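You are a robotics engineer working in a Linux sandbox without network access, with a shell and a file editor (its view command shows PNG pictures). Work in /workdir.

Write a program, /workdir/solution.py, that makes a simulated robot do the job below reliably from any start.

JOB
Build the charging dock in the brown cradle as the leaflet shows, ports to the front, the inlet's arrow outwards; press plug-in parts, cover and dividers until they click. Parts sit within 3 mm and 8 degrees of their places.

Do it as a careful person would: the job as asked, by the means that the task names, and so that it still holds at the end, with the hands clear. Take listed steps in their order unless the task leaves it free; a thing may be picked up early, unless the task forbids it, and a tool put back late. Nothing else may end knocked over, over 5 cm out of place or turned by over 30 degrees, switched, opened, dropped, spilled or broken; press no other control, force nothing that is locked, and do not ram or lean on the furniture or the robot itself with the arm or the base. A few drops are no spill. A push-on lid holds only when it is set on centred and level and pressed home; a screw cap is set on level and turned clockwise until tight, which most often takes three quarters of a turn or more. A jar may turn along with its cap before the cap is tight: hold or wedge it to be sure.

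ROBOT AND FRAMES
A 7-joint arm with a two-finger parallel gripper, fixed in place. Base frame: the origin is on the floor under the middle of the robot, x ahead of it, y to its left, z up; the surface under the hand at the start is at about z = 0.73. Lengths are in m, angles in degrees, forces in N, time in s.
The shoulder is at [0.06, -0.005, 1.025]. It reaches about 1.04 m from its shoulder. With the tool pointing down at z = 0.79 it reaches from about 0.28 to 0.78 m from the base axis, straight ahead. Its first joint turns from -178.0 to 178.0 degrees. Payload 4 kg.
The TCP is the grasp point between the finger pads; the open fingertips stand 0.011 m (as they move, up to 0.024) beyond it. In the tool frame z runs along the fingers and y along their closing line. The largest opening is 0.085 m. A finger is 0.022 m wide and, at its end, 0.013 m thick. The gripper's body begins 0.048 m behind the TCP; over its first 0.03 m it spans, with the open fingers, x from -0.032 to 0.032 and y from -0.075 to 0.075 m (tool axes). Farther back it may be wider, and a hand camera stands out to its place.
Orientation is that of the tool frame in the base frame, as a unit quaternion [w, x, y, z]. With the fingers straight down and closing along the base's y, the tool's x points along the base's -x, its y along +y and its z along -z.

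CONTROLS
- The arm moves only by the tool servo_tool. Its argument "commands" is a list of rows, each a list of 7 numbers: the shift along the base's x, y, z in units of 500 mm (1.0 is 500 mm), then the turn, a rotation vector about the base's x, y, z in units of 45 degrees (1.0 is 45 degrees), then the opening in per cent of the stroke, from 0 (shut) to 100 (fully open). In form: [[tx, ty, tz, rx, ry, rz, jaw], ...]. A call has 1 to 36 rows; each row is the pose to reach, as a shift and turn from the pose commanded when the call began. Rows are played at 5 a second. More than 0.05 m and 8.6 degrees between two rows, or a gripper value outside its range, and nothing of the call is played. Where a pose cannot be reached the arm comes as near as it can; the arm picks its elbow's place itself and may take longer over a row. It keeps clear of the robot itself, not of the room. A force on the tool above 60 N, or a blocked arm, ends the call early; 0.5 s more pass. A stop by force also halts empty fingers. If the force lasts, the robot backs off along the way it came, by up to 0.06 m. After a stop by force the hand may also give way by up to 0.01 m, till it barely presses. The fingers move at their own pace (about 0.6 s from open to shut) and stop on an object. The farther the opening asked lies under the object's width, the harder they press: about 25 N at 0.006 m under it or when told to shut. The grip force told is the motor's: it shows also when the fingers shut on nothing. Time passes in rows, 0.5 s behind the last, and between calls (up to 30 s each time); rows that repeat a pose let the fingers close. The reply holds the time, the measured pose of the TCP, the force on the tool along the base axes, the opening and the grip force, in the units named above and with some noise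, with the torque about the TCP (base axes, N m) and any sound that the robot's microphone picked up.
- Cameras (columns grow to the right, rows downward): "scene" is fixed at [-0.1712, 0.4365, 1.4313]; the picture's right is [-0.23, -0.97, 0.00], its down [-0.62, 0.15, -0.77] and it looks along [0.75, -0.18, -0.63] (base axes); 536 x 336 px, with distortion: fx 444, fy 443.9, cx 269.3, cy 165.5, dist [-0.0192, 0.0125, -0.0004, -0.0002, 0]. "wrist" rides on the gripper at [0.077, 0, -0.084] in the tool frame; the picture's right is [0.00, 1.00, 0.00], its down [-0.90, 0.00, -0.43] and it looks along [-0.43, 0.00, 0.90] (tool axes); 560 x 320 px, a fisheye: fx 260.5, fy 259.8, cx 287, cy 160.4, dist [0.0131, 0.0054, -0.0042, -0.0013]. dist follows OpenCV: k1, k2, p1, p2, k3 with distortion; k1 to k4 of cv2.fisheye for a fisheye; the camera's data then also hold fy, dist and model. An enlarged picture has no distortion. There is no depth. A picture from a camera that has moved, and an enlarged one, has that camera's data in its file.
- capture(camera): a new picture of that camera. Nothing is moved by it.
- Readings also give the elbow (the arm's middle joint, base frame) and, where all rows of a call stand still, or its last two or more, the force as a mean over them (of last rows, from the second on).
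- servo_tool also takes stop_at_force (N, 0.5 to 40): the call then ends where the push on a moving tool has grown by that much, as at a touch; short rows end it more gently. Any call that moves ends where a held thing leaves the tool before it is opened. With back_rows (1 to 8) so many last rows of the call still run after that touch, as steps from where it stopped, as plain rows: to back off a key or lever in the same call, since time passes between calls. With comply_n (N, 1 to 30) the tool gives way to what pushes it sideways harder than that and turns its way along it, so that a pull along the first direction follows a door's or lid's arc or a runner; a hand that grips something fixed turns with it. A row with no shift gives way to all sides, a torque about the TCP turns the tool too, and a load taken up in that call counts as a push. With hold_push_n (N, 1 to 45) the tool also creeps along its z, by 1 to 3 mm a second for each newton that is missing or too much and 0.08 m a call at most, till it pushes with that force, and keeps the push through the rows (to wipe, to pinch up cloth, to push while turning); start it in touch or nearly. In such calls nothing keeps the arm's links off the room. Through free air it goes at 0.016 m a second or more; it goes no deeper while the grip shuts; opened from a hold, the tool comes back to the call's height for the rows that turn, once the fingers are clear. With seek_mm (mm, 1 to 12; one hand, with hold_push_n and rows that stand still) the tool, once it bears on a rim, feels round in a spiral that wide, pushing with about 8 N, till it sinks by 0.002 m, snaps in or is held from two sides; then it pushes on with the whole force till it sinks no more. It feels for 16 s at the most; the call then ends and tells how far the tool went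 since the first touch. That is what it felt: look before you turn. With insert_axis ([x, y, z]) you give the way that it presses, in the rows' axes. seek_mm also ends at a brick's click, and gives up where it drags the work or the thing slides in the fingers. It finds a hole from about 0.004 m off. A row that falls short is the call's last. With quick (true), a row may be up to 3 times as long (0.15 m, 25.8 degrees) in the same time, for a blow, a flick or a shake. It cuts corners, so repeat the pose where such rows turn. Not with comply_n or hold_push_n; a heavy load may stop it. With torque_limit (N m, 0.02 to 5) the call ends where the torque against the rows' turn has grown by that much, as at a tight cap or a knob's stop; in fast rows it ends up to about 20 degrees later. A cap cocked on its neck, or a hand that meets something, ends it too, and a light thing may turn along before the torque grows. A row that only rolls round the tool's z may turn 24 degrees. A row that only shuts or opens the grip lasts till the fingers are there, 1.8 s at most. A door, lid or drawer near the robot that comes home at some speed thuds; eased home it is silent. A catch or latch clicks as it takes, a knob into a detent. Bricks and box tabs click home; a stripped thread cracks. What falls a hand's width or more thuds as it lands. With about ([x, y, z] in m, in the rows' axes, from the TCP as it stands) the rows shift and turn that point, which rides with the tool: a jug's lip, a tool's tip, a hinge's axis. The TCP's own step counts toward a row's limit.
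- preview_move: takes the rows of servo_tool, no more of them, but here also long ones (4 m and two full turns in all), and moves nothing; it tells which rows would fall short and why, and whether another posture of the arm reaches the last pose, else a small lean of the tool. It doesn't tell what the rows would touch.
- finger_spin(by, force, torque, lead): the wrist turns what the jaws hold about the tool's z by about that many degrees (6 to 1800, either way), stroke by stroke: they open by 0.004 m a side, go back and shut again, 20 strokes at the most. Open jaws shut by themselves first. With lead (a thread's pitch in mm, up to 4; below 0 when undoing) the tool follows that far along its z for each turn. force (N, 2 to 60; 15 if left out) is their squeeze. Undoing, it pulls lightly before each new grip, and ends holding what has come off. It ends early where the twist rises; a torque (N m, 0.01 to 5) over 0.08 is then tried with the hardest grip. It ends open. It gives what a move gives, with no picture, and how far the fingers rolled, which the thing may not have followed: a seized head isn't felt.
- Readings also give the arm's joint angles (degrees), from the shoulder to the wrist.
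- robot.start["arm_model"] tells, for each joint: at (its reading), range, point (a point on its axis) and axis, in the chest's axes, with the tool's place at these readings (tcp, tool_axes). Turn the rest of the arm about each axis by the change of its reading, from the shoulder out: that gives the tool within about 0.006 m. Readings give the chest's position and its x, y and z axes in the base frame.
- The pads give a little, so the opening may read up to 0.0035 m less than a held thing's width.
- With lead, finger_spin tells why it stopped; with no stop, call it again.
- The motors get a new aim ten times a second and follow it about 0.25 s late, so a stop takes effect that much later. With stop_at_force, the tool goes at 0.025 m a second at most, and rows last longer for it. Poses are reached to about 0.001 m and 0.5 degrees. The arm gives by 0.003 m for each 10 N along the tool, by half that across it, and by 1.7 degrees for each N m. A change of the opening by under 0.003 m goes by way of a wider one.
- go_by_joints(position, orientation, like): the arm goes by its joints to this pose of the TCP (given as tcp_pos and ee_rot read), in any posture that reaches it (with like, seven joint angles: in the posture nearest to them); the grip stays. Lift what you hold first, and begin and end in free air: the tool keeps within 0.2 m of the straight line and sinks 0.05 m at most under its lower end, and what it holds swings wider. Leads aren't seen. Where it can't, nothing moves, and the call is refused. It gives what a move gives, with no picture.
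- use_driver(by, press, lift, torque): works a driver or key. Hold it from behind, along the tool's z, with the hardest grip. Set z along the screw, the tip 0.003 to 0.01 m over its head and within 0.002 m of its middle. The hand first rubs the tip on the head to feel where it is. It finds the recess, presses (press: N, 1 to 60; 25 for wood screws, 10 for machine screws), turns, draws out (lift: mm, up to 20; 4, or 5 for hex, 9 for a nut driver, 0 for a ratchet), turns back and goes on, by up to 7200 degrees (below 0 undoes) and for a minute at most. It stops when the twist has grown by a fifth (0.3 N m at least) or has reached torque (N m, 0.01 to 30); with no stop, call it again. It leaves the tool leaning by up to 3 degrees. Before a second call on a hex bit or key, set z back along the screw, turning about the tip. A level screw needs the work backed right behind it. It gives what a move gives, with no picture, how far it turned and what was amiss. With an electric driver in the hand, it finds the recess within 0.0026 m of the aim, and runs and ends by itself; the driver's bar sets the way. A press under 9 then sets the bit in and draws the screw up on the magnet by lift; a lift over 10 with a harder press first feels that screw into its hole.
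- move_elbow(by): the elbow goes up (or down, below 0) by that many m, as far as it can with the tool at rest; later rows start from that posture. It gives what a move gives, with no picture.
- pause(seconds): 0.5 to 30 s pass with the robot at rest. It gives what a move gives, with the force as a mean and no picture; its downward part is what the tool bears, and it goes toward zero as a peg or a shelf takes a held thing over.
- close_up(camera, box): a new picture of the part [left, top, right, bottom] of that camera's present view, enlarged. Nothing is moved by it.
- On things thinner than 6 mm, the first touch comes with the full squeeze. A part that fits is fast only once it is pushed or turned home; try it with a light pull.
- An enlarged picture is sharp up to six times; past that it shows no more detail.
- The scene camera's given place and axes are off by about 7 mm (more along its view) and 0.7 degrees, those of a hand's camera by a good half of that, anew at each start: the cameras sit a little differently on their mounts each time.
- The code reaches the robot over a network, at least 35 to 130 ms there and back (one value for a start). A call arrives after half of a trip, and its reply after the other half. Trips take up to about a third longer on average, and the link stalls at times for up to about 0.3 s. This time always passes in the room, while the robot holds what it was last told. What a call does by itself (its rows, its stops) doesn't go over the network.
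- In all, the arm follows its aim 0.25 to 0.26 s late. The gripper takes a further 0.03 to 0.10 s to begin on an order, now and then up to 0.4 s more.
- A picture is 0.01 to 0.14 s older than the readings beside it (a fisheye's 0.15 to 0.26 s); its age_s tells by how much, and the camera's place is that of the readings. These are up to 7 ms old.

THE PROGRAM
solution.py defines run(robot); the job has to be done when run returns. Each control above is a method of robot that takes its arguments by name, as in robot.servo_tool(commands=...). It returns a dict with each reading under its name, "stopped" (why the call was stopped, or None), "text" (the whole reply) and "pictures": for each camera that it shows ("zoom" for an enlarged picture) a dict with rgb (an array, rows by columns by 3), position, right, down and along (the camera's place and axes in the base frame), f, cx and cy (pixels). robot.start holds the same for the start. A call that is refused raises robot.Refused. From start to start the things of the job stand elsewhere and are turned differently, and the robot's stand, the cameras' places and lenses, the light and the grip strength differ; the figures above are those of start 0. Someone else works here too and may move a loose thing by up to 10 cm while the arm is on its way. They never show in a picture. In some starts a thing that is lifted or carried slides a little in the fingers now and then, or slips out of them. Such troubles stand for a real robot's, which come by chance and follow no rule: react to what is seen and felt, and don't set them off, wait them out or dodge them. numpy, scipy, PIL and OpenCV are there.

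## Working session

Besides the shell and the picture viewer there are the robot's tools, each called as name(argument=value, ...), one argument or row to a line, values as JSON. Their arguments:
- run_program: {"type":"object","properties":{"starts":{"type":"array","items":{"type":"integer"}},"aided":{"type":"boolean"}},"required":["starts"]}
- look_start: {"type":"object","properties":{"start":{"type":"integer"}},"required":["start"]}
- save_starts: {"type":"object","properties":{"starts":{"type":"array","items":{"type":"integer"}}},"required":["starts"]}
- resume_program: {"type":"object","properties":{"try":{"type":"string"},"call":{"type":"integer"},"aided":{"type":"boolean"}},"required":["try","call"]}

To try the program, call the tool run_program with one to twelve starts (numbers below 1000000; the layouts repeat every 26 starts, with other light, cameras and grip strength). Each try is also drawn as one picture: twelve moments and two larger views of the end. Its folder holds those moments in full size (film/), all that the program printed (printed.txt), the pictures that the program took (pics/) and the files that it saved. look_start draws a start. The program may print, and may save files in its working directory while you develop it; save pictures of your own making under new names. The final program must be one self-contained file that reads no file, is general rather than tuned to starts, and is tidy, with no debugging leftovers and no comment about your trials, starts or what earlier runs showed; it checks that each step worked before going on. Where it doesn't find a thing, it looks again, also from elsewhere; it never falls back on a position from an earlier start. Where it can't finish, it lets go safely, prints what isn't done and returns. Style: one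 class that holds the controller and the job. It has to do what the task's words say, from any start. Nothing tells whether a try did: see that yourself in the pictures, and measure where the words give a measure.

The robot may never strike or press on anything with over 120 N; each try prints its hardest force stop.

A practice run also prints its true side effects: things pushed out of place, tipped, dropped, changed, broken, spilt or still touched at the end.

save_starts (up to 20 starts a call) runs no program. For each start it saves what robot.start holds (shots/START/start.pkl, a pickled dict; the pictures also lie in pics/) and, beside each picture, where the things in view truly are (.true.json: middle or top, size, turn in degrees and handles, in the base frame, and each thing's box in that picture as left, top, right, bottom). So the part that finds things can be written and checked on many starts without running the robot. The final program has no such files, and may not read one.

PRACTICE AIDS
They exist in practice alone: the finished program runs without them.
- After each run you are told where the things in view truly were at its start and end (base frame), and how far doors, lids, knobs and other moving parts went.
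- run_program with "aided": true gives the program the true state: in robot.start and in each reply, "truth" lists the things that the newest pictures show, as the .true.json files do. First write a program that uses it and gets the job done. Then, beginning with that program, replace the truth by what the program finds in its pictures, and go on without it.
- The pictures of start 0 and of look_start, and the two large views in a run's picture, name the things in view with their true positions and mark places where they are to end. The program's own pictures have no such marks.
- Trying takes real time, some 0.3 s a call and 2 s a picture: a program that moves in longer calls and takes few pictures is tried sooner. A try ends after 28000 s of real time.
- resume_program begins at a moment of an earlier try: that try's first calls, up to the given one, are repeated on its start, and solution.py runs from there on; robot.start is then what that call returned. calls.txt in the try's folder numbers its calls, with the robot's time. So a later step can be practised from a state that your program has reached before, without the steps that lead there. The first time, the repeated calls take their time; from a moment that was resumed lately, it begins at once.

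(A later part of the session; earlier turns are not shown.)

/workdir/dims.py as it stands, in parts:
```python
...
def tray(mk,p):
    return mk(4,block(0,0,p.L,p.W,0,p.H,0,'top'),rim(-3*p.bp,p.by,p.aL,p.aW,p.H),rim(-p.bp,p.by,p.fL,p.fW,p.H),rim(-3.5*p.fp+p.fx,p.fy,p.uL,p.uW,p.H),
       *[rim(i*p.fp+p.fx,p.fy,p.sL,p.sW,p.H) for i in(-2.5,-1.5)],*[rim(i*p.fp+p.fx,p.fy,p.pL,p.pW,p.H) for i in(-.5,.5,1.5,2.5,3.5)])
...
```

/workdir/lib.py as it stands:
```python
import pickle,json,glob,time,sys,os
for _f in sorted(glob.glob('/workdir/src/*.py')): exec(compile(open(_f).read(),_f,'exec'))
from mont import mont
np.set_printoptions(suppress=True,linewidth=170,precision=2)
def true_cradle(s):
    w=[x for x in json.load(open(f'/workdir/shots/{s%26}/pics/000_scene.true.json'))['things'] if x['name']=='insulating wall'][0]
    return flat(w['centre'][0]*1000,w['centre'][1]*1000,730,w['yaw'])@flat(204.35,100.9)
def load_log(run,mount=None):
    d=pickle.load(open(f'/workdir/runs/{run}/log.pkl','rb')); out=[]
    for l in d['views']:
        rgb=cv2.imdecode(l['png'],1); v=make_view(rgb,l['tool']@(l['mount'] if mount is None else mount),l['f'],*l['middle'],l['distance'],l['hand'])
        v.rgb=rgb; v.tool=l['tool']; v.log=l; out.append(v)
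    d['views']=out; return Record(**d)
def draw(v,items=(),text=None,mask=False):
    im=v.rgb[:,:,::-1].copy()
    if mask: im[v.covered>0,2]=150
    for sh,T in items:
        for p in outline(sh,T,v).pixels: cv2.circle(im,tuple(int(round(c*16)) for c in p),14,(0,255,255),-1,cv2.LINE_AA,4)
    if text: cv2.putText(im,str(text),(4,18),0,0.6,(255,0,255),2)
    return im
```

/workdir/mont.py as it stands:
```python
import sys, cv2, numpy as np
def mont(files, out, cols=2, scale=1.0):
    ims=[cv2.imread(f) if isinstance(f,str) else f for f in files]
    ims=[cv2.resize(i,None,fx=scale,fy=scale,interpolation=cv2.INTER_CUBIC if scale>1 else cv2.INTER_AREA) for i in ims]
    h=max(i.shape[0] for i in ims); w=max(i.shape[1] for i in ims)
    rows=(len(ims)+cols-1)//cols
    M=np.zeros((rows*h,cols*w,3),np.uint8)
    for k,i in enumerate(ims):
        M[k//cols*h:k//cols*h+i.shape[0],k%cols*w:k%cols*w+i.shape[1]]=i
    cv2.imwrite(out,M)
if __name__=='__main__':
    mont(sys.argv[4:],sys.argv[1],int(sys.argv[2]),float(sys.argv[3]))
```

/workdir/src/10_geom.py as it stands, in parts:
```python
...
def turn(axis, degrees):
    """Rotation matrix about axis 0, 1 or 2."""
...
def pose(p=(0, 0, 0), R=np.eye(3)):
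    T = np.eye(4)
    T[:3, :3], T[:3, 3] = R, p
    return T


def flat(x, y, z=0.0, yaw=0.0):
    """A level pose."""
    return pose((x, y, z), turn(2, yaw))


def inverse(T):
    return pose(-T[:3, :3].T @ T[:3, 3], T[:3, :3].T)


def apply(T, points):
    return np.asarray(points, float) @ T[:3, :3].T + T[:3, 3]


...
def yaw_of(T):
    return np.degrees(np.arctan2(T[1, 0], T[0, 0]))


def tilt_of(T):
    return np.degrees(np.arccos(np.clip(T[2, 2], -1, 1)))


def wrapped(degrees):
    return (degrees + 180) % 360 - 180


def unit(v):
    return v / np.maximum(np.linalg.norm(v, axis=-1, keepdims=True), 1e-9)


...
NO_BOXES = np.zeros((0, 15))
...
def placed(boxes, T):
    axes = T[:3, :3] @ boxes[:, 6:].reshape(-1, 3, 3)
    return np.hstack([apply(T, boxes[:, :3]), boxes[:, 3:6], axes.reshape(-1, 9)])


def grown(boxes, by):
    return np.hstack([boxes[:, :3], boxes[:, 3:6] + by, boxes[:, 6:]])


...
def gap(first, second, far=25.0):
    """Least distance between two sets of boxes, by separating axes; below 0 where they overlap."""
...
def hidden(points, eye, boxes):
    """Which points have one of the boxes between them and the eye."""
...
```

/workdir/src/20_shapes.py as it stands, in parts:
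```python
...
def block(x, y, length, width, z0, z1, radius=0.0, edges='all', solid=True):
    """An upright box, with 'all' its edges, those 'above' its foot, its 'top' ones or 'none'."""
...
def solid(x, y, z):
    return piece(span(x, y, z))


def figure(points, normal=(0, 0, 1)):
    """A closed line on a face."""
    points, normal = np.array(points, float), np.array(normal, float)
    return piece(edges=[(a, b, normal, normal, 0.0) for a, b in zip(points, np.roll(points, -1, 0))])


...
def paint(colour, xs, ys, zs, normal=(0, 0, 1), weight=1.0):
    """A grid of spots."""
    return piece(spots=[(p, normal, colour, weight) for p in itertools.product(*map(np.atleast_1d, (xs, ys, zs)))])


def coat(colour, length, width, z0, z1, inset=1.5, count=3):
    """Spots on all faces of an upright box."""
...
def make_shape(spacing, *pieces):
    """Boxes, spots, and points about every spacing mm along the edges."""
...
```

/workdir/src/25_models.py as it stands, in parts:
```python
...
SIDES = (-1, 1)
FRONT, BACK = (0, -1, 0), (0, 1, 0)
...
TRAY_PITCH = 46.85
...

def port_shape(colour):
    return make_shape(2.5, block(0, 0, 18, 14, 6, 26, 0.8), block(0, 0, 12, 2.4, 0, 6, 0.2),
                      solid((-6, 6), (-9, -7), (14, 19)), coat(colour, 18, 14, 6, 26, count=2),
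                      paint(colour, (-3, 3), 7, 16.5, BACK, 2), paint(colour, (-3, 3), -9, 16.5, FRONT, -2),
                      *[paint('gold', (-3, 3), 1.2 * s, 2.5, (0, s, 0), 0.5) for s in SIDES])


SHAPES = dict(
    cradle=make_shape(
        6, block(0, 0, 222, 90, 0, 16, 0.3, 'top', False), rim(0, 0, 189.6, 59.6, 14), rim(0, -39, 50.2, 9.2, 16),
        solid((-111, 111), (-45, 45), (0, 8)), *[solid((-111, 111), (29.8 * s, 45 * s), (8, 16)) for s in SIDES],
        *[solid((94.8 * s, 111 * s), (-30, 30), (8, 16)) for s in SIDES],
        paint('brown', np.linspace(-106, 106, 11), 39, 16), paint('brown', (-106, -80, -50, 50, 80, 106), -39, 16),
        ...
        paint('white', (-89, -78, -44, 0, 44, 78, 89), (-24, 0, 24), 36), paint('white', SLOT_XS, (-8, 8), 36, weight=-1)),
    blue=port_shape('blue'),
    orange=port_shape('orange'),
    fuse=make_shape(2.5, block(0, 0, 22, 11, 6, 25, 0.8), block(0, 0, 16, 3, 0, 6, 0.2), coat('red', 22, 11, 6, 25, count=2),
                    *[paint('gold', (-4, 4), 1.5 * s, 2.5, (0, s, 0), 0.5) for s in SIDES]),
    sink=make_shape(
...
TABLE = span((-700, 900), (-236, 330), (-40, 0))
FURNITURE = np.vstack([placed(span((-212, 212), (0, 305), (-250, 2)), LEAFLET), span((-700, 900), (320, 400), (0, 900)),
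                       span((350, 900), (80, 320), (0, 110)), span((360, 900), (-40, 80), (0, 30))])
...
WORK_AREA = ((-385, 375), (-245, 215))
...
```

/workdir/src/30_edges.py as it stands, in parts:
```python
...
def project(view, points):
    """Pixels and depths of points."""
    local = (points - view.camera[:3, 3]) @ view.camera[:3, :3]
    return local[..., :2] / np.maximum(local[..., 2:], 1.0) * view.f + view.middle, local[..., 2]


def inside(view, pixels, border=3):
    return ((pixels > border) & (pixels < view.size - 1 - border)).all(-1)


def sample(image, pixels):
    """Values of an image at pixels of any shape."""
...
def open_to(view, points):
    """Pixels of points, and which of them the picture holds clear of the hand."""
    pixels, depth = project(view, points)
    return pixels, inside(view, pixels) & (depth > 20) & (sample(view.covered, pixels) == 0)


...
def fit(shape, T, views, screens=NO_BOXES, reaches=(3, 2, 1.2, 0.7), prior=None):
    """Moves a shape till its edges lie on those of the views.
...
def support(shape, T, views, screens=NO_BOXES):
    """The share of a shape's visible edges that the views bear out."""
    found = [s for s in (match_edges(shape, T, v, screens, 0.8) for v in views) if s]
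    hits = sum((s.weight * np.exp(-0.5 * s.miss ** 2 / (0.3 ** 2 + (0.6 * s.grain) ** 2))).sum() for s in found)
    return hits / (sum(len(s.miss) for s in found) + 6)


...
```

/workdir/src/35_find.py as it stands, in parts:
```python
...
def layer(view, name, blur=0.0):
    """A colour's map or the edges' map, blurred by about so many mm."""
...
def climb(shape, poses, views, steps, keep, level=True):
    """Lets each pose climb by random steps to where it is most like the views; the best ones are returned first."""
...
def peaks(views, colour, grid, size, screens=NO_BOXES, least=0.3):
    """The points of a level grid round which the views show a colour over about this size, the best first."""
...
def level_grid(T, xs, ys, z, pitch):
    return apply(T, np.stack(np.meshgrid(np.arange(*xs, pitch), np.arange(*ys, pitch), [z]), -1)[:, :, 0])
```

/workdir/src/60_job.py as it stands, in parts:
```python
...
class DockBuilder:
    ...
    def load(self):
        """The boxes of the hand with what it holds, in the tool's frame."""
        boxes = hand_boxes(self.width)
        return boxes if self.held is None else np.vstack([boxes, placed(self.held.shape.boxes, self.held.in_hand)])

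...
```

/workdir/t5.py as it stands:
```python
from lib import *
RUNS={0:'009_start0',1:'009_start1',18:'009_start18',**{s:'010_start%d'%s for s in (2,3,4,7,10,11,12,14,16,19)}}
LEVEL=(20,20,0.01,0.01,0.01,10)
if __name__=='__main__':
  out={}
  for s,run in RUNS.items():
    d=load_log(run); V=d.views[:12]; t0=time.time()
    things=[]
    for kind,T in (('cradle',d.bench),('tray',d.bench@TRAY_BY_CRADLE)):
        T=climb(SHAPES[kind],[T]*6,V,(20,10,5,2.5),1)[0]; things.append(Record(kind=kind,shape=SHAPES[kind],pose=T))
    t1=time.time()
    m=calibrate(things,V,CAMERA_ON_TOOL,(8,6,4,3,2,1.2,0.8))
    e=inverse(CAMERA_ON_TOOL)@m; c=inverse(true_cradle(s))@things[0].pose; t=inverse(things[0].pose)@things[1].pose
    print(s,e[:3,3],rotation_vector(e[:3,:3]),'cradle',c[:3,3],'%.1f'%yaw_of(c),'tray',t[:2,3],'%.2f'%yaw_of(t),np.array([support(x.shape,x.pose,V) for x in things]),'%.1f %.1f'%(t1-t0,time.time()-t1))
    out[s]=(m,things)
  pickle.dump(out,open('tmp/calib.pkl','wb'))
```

View /workdir/tmp/a.png

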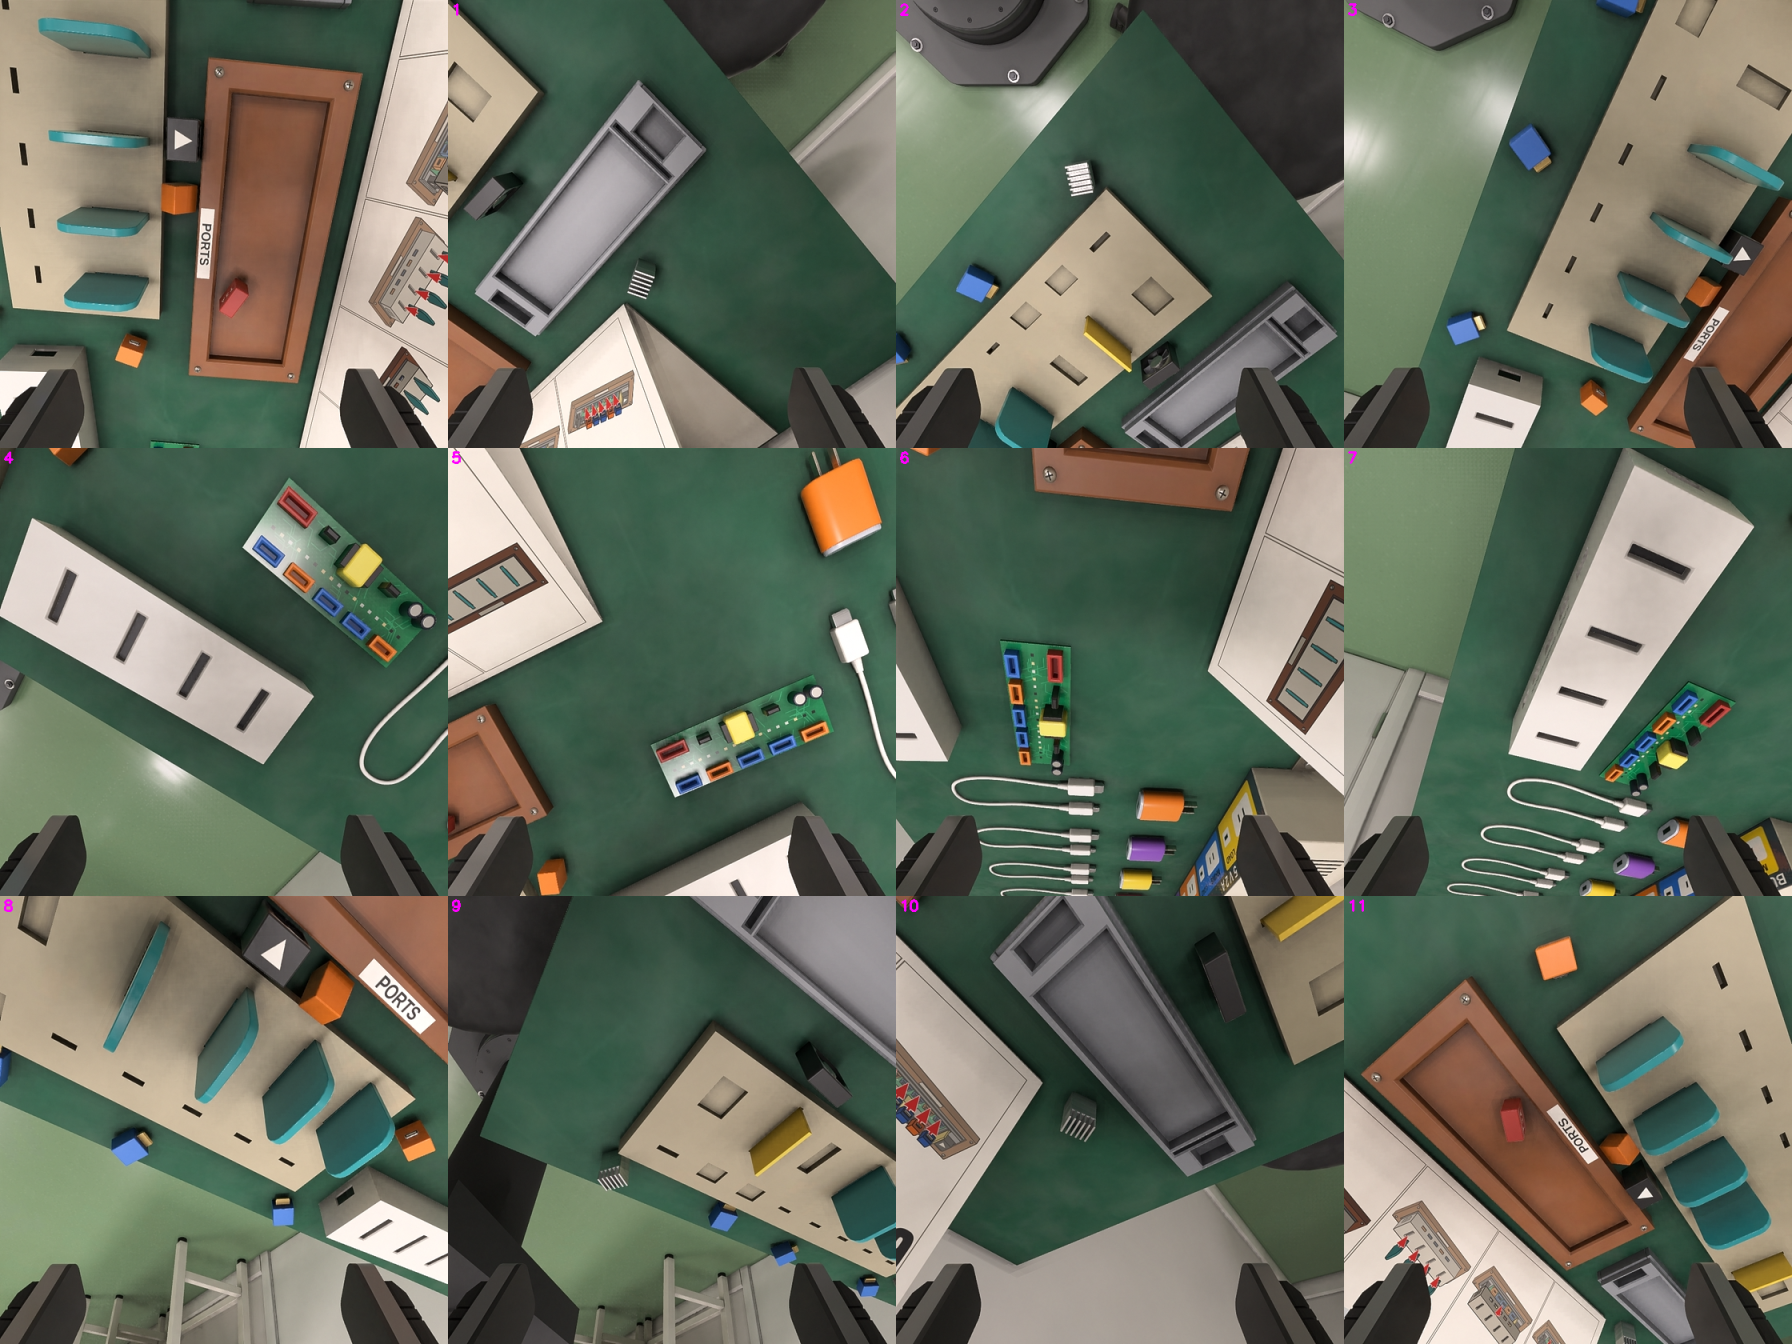

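```bash
cd /workdir && cat > t7.py <<'E'
from lib import *
from t5 import RUNS
ims=[]
for s,run in RUNS.items():
    d=load_log(run)
    print(s,[(v.log['tag'] or {}).get('name','?')[:6] if isinstance(v.log['tag'],dict) else v.log['tag'] for v in d.views[12::2]], d.views[-1].rgb.shape, d.views[-1].f, d.views[-1].distance)
print(d.views[-1].log['tag'])
E
python3 t7.py; cat tmp/*.txt 2>/dev/null | head; ls tmp | head -50
```

```text
0 ['small ', 'heat s', 'blue p'] (560, 560, 3) 1065.0 180.01576939011358
1 ['small ', 'heat s', 'blue p'] (560, 560, 3) 1067.0 180.20375517774286
18 ['small ', 'fuse c', 'heat s', 'orange'] (560, 560, 3) 1067.0 180.29521133917518
2 ['mains ', 'fuse c', 'heat s', 'blue p'] (560, 560, 3) 1067.0 180.45976562240457
3 ['small ', 'fuse c', 'blue p', 'orange'] (560, 560, 3) 1069.1 180.08581230146345
4 ['small ', 'heat s', 'blue p'] (560, 560, 3) 1067.0 180.1355555155853
7 ['mains ', 'fuse c', 'blue p', 'orange'] (560, 560, 3) 1067.0 180.30616508896924
10 ['mains ', 'small ', 'fuse c', 'heat s'] (560, 560, 3) 1063.0 179.4770814562604
11 ['mains ', 'small ', 'fuse c', 'blue p'] (560, 560, 3) 1067.0 180.24639689040342
12 ['small ', 'fuse c', 'heat s', 'blue p'] (560, 560, 3) 1066.1 180.11921084160164
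14 ['fuse c', 'blue p', 'orange'] (560, 560, 3) 1064.1 179.84941082896162
16 ['mains ', 'small ', 'orange', 'blue p'] (560, 560, 3) 1067.0 180.0834311117732
19 ['mains ', 'small ', 'heat s', 'orange'] (560, 560, 3) 1072.1 180.75069630696396
{'name': 'orange port module', 'centre': [0.411, 0.241, 0.743], 'size': [0.018, 0.016, 0.026], 'yaw': -55.0, 'tilt': 1, 'foot_top_z': [0.73, 0.756]}
a.png
b.png
c.png
calib.pkl
mount.pkl
```

```bash
cd /workdir && cat > t7.py <<'E'
from lib import *
from t5 import RUNS
ims=[]
for s,run in RUNS.items():
    d=load_log(run)
    for v in d.views[12:]:
        t=v.log['tag']
        if t['name'][:4] in('blue','oran'):
            c=project(v,np.array(t['centre'])*1000)[0].astype(int); c=np.clip(c,130,430)
            im=draw(v)[c[1]-130:c[1]+130,c[0]-130:c[0]+130].copy(); cv2.putText(im,'%d t%d'%(s,t['tilt']),(4,18),0,0.6,(255,0,255),2); ims.append(im)
mont(ims,'tmp/a.png',7,1)
E
python3 t7.py
```

```text
(no output)
```

View /workdir/tmp/a.png

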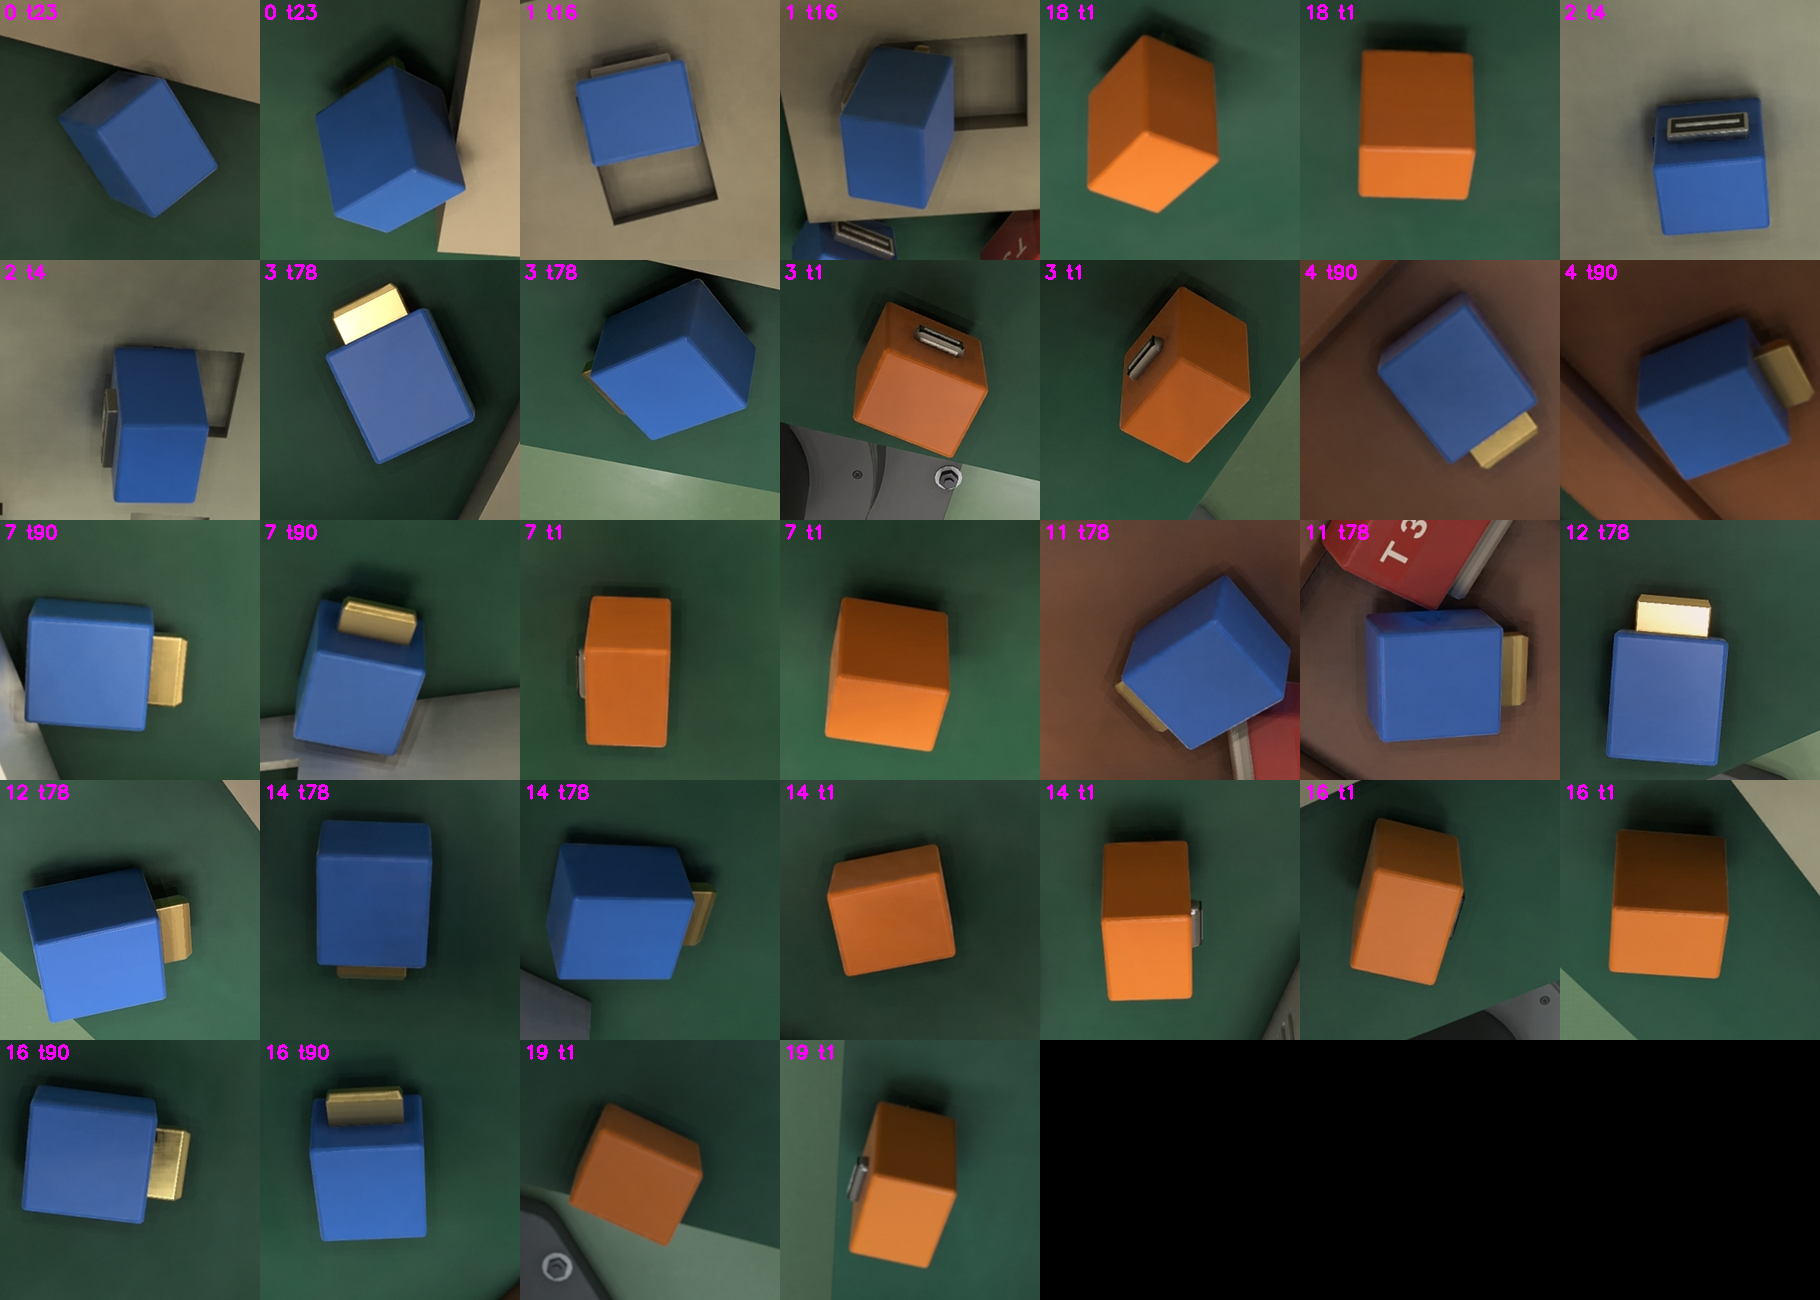

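```bash
cd /workdir && python3 - <<'E'
import re
s=open('src/25_models.py').read()
old=s[s.index("def port_shape"):s.index("SHAPES = dict(")]
new='''def port_shape(colour, wide, high):
    """A module with its blade below and its connector in front."""
    mouth = [(a * wide / 2, -9, 16 + b * high / 2) for a, b in ((-1, -1), (1, -1), (1, 1), (-1, 1))]
    return make_shape(2.5, block(0, 0, 18, 14, 6, 26, 0.8), block(0, 0, 12, 2.4, 0, 6, 0.2), figure(mouth, FRONT),
                      solid((-wide / 2, wide / 2), (-9, -7), (16 - high / 2, 16 + high / 2)),
                      coat(colour, 18, 14, 6, 26, count=2), paint(colour, (-3, 0, 3), 7, 16, BACK, 2),
                      paint(colour, (-3, 0, 3), -9, 16, FRONT, -2),
                      *[paint('gold', (-3, 3), 1.2 * s, 2.5, (0, s, 0), 0.5) for s in SIDES],
                      *[paint(colour, (-3, 3), 1.2 * s, 2.5, (0, s, 0), -0.5) for s in SIDES])


'''
s=s.replace(old,new).replace("port_shape('blue')","port_shape('blue', 14.4, 6.5)").replace("port_shape('orange')","port_shape('orange', 9, 3.4)")
s=s.replace("*[paint('gold', (-4, 4), 1.5 * s, 2.5, (0, s, 0), 0.5) for s in SIDES]),","*[paint('red', (-4, 4), 1.5 * s, 2.5, (0, s, 0), -1) for s in SIDES]),")
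open('src/25_models.py','w').write(s)

s=open('src/35_find.py').read()
s+='''

def cropped(views, point, size):
    """The parts of those views that show a field of this size round a point."""
    parts = []
    for view in views:
        (middle,), (depth,) = project(view, point[None])
        half = size / 2 * view.f / max(depth, 50)
        low, high = (np.clip(middle + s * half, 0, view.size).astype(int) for s in SIDES)
        if depth > 50 and (high - low).min() > half:
            window = np.s_[low[1]:high[1], low[0]:high[0]]
            parts.append(Record(camera=view.camera, f=view.f, middle=view.middle - low, size=high - low, layers={},
                                distance=depth, covered=np.ascontiguousarray(view.covered[window]),
                                blurred=[np.ascontiguousarray(image[window]) for image in view.blurred]))
    return parts


def agreement(shape, T, views, screens=NO_BOXES):
    """The share of a shape's visible spots that have their colour in the views."""
    spots, normals = apply(T, shape.spots), shape.normals @ T[:3, :3].T
    screens, hits, total = np.vstack([grown(placed(shape.boxes, T), -0.45), screens]), 0, 1
    for view in views:
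        eye = view.camera[:3, 3]
        pixels, seen = open_to(view, spots)
        seen &= ~hidden(spots + normals, eye, screens)
        weight = seen * np.abs(shape.weights) * np.clip(4 * (unit(eye - spots) * normals).sum(1) - 0.4, 0, 1)
        for colour in set(shape.colours[weight > 0]):
            these = shape.colours == colour
            value = sample(layer(view, colour), pixels[these])
            hits += np.where(shape.weights[these] > 0, value, 1 - value) @ weight[these]
        total += weight.sum()
    return hits / total


def verdict(shape, T, views, screens=NO_BOXES):
    """From 0 to 1: how well the views bear out a shape's edges and colours."""
    return np.sqrt(support(shape, T, views, screens) * agreement(shape, T, views, screens))


QUARTER_TURNS = Rotation.create_group('O').as_matrix().round()
FACES_DOWN = [np.eye(3), turn(0, 90), turn(0, -90), turn(1, 90), turn(1, -90), turn(0, 180)]


def resting(shape, R):
    """The pose of a shape with these axes that stands on z = 0 with its middle over the origin."""
    return pose((*-(R @ shape.middle)[:2], -(shape.hull @ R[2]).min()), R)


def floors_at(point, boxes, reach):
    """The heights of the highest boxes under a point and round it."""
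    spots = point + reach * np.array([(0, 0, 0), (1, 0, 0), (-1, 0, 0), (0, 1, 0), (0, -1, 0)])
    local = (spots - boxes[:, None, :3]) @ boxes[:, 6:].reshape(-1, 3, 3)
    over = (np.abs(local[..., :2]) < boxes[:, None, 3:5]).all(2)
    return np.unique(np.where(over, (boxes[:, 2] + boxes[:, 5])[:, None], boxes[:, 2].min()).max(0).round(1))


def best_fit(shape, poses, views, screens, spread=(3, 3, 3, 8, 8, 8), reaches=(2, 1.2, 0.7)):
    """The verdict and pose of the best of some poses, after fitting each."""
    poses = [fit(shape, T, views, screens, reaches, (T, np.eye(3), spread)) for T in poses]
    return max(((verdict(shape, T, views, screens), T) for T in poses), key=lambda found: found[0])


LEVEL = (5, 5, 0.3, 0.1, 0.1, 5)


def match_large(shape, seed, floor, views, screens):
    """The best pose of a large thing that stands on its foot near a seed."""
    views = cropped(views, seed, 2 * shape.size[0])
    starts = [flat(*seed[:2], floor, yaw) @ flat(x * shape.size[0], 0) for yaw in range(0, 360, 15) for x in (-0.25, 0, 0.25)]
    poses = climb(shape, starts, views, (14, 8, 4, 2), 2)
    return best_fit(shape, [T @ flat(0, 0, 0, yaw) for T in poses for yaw in (0, 180)], views, screens, LEVEL, (4, 2, 1.2, 0.7))


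def match_small(shape, seed, floors, views, screens):
    """The best pose of a small thing near a seed; it may stand, lie or lean."""
    views = cropped(views, seed, 45 + shape.size.max())
    starts = [flat(*seed[:2], floor, yaw) @ resting(shape, R)
              for floor in floors for R in FACES_DOWN for yaw in range(0, 360, 30)]
    level = climb(shape, starts, views, (4, 2.5, 1.5), 8)
    free = climb(shape, level, views, (3, 2, 1.2, 0.7), 3, level=False)
    score, T = best_fit(shape, [*level[:2], *free], views, screens)
    body = pose(shape.boxes[0, :3])
    others = climb(shape, [T @ body @ pose(R=R) @ inverse(body) for R in QUARTER_TURNS], views, (1.2, 0.7), 4, level=False)
    return best_fit(shape, [T, *others], views, screens)
'''
open('src/35_find.py','w').write(s)
E
cat > t8.py <<'E'
from lib import *
from t5 import RUNS
NAMES={'dock case':'case','main board':'board','mains inlet':'inlet','insulating wall':'wall','small fan':'fan','fuse carrier':'fuse','heat sink':'sink','blue port module':'blue','orange port module':'orange','dock cover':'cover','teal divider':'divider'}
def truth(s):
    t=json.load(open(f'shots/{s%26}/pics/000_scene.true.json'))['things']+json.load(open(f'shots/{s%26}/pics/000_wrist.true.json'))['things']
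    return list({(x['name'],tuple(x['centre'])):dict(x,kind=NAMES[x['name']]) for x in t}.values())
def compare(kind,T,tr):
    c=apply(T,SHAPES[kind].middle); x=min((x for x in tr if x['kind']==kind),key=lambda x:np.linalg.norm(np.array(x['centre'])*1000-c))
    e=c-np.array(x['centre'])*1000; dy=wrapped(yaw_of(T)-x['yaw'])
    if kind in('fan','sink','fuse','wall','divider'): dy=wrapped(2*dy)/2
    return e,dy,tilt_of(T)-x['tilt'],x
SEEDS=dict(case=('grey',8,50,1),cover=('white',36,50,1),board=('yellow',17,14,1),blue=('blue',16,16,3),orange=('orange',18,16,2),fuse=('red',18,14,1),inlet=('dark',20,20,1),fan=('dark',22,12,1),sink=('fins',26,14,2))
if __name__=='__main__':
  cal=pickle.load(open('tmp/calib.pkl','rb'))
  for s in map(int,sys.argv[1:]):
    m,things=cal[s]; d=load_log(RUNS[s],m); V=d.views[:12]; tr=truth(s); bench=things[0].pose; t0=time.time()
    things=[Record(kind=t.kind,shape=SHAPES[t.kind],pose=t.pose) for t in things]; tray=things[1].pose
    furn=placed(FURNITURE,bench)
    bx=lambda: np.vstack([placed(t.shape.boxes,t.pose) for t in things])
    print('start',s)
    for kind,x,z in [('wall',-2,5)]+[('divider',i,8) for i in range(4)]:
        sc,T=best_fit(SHAPES[kind],[tray@flat(x*TRAY_PITCH,24,z)],V,bx(),(1,1,0.5,2,3,2))
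        things.append(Record(kind=kind,shape=SHAPES[kind],pose=T,score=sc))
    print('  tray things',np.array([t.score for t in things[2:]]))
    for kind,(colour,z,size,n) in SEEDS.items():
        sh=SHAPES[kind]; t1=time.time()
        seeds=peaks(V,colour,level_grid(bench,*WORK_AREA,z,3),size,np.vstack([furn,grown(bx(),1)]),least=0.25)
        res=[]
        for seed in seeds[:n+3]:
            scr=np.vstack([furn,bx()])
            if kind in('case','cover','board'): res.append(match_large(sh,seed,bench[2,3],V,scr))
            else: res.append(match_small(sh,seed,floors_at(seed,np.vstack([placed(TABLE,bench)]+[placed(t.shape.boxes,t.pose) for t in things[:2]]),10),V,scr))
        res.sort(key=lambda r:-r[0]); out=''; k=0
        for sc,T in res:
            if k<n and gap(placed(sh.boxes,T),bx())>-3:
                k+=1; things.append(Record(kind=kind,shape=sh,pose=T,score=sc)); e,dy,dt,x=compare(kind,T,tr)
                bad=np.linalg.norm(e)>2 or abs(dy)>5 or abs(dt)>6
                out+=' [%.2f e%.1f y%.0f t%.0f%s]'%(sc,np.linalg.norm(e),dy,dt,' BAD(t%d)'%x['tilt'] if bad else '')
            else: out+=' %.2f'%sc
        print('  %-6s %d'%(kind,len(seeds)),out,'MISSING' if k<n else '','%.1fs'%(time.time()-t1))
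    pickle.dump(things,open('tmp/things%d.pkl'%s,'wb'))
E
export OMP_NUM_THREADS=1 OPENBLAS_NUM_THREADS=1; (python3 t8.py 0 1 > tmp/o1.txt &  python3 t8.py 12 2 > tmp/o2.txt; wait); cat tmp/o1.txt tmp/o2.txt
```

```text
start 0
  tray things [0.88 0.33 0.32 0.36 0.41]
  case   8  [0.86 e0.7 y0 t0] 0.45 0.33 0.31  4.5s
  cover  9  [0.78 e0.8 y180 t0 BAD(t0)] 0.78 0.78 0.27  4.3s
  board  2  [0.66 e0.8 y-0 t0] 0.00  3.5s
  blue   6  [0.81 e2.7 y-0 t-2 BAD(t23)] [0.76 e0.7 y-1 t-0] [0.71 e2.4 y-1 t-1 BAD(t90)] 0.64 0.53 0.53  8.2s
  orange 3  [0.61 e0.8 y-0 t1] [0.60 e0.7 y1 t0] 0.47  4.5s
  fuse   2  [0.70 e0.6 y0 t2] 0.66  3.7s
  inlet  78  0.78 [0.63 e264.6 y-150 t96 BAD(t0)] 0.55 0.44  4.5s
  fan    164  [0.77 e1.4 y1 t0] 0.70 0.64 0.44  4.2s
  sink   21  [0.88 e1.7 y0 t0] [0.81 e1.2 y-0 t1] 0.60 0.58 0.31  7.4s
start 1
  tray things [0.69 0.47 0.48 0.53 0.53]
  case   5  [0.78 e2.1 y0 t0 BAD(t0)] 0.32 0.29 0.27  5.4s
  cover  11  [0.90 e3.2 y0 t0 BAD(t0)] 0.90 0.90 0.19  4.2s
  board  2  [0.74 e3.7 y-0 t0 BAD(t0)] 0.00  3.2s
  blue   7  [0.82 e4.0 y2 t-3 BAD(t90)] [0.72 e3.3 y6 t1 BAD(t12)] 0.72 0.44 0.43 0.35 MISSING 7.0s
  orange 5  [0.71 e3.4 y-1 t-0 BAD(t1)] [0.49 e7.5 y-179 t84 BAD(t1)] 0.42 0.37 0.00  5.2s
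  fuse   2  [0.68 e2.9 y-1 t2 BAD(t0)] 0.46  3.6s
  inlet  63  [0.59 e709.8 y-70 t154 BAD(t0)] 0.55 0.43 0.42  3.4s
  fan    151  [0.53 e337.6 y-85 t71 BAD(t0)] 0.53 0.52 0.49  3.8s
  sink   10  [0.86 e2.7 y-0 t1 BAD(t0)] [0.70 e3.8 y-0 t15 BAD(t0)] 0.56 0.53 0.00  5.5s
start 12
  tray things [0.76 0.73 0.63 0.4  0.51]
  case   10  [0.92 e0.3 y-0 t0] 0.35 0.33 0.32  4.9s
  cover  16  [0.85 e1.1 y0 t0] 0.84 0.41 0.11  3.9s
  board  2  [0.61 e0.4 y-0 t0] 0.61  4.0s
  blue   6  [0.86 e0.3 y-0 t-0] [0.85 e0.3 y1 t0] [0.80 e0.6 y2 t-0] 0.54 0.51 0.45  5.9s
  orange 3  [0.61 e0.2 y-0 t-0] 0.58 [0.46 e323.5 y128 t83 BAD(t1)]  4.5s
  fuse   2  [0.78 e0.8 y-0 t0] 0.36  3.1s
  inlet  43  [0.41 e318.3 y-92 t170 BAD(t0)] 0.38 0.34 0.30  3.3s
  fan    96  [0.53 e191.1 y-6 t80 BAD(t0)] 0.53 0.52 0.49  2.9s
  sink   22  [0.90 e0.8 y0 t0] [0.87 e2.5 y1 t3 BAD(t0)] 0.64 0.60 0.57  4.8s
start 2
  tray things [0.67 0.7  0.76 0.67 0.54]
  case   11  [0.86 e1.4 y-0 t0] 0.86 0.36 0.28  5.3s
  cover  11  [0.94 e1.8 y0 t0] 0.94 0.90 0.15  3.8s
  board  2  [0.60 e1.9 y0 t0] 0.00  2.3s
  blue   6  [0.76 e1.2 y-1 t0] 0.76 [0.69 e1.5 y1 t-2] 0.53 0.52 0.40 MISSING 6.9s
  orange 3  [0.59 e1.3 y0 t0] [0.52 e1.9 y-0 t0] 0.38  3.3s
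  fuse   2  [0.71 e1.2 y-1 t-1] 0.48  3.1s
  inlet  35  [0.61 e150.2 y65 t109 BAD(t0)] 0.46 0.44 0.43  3.8s
  fan    65  [0.65 e110.5 y14 t3 BAD(t0)] 0.54 0.51 0.49  3.2s
  sink   20  [0.83 e2.8 y1 t4 BAD(t0)] [0.66 e177.2 y-68 t96 BAD(t0)] 0.56 0.52 0.00  6.6s
```

```bash
cd /workdir && cat > t9.py <<'E'
from t8 import *
cal=pickle.load(open('tmp/calib.pkl','rb'))
ims=[]
for s in RUNS:
    m,things=cal[s]; d=load_log(RUNS[s],m); V=d.views[:12]; tr=truth(s)
    for kind in sys.argv[1:]:
      for x in [x for x in tr if x['kind']==kind][:1]:
        c=np.array(x['centre'])*1000; k=0
        for v in V:
            px,ok=open_to(v,c[None])
            if ok[0] and k<4 and inside(v,px,40)[0]:
                u,w=px[0].astype(int); im=cv2.resize(draw(v)[w-40:w+40,u-40:u+40],None,fx=1.8,fy=1.8,interpolation=cv2.INTER_CUBIC); cv2.putText(im,str(s),(2,14),0,0.5,(255,0,255),1); ims.append(im); k+=1
        ims+=[np.zeros((144,144,3),np.uint8)]*(4-k)
mont(ims,'tmp/a.png',12,1)
E
python3 t9.py inlet fan sink
```

```text
(no output)
```

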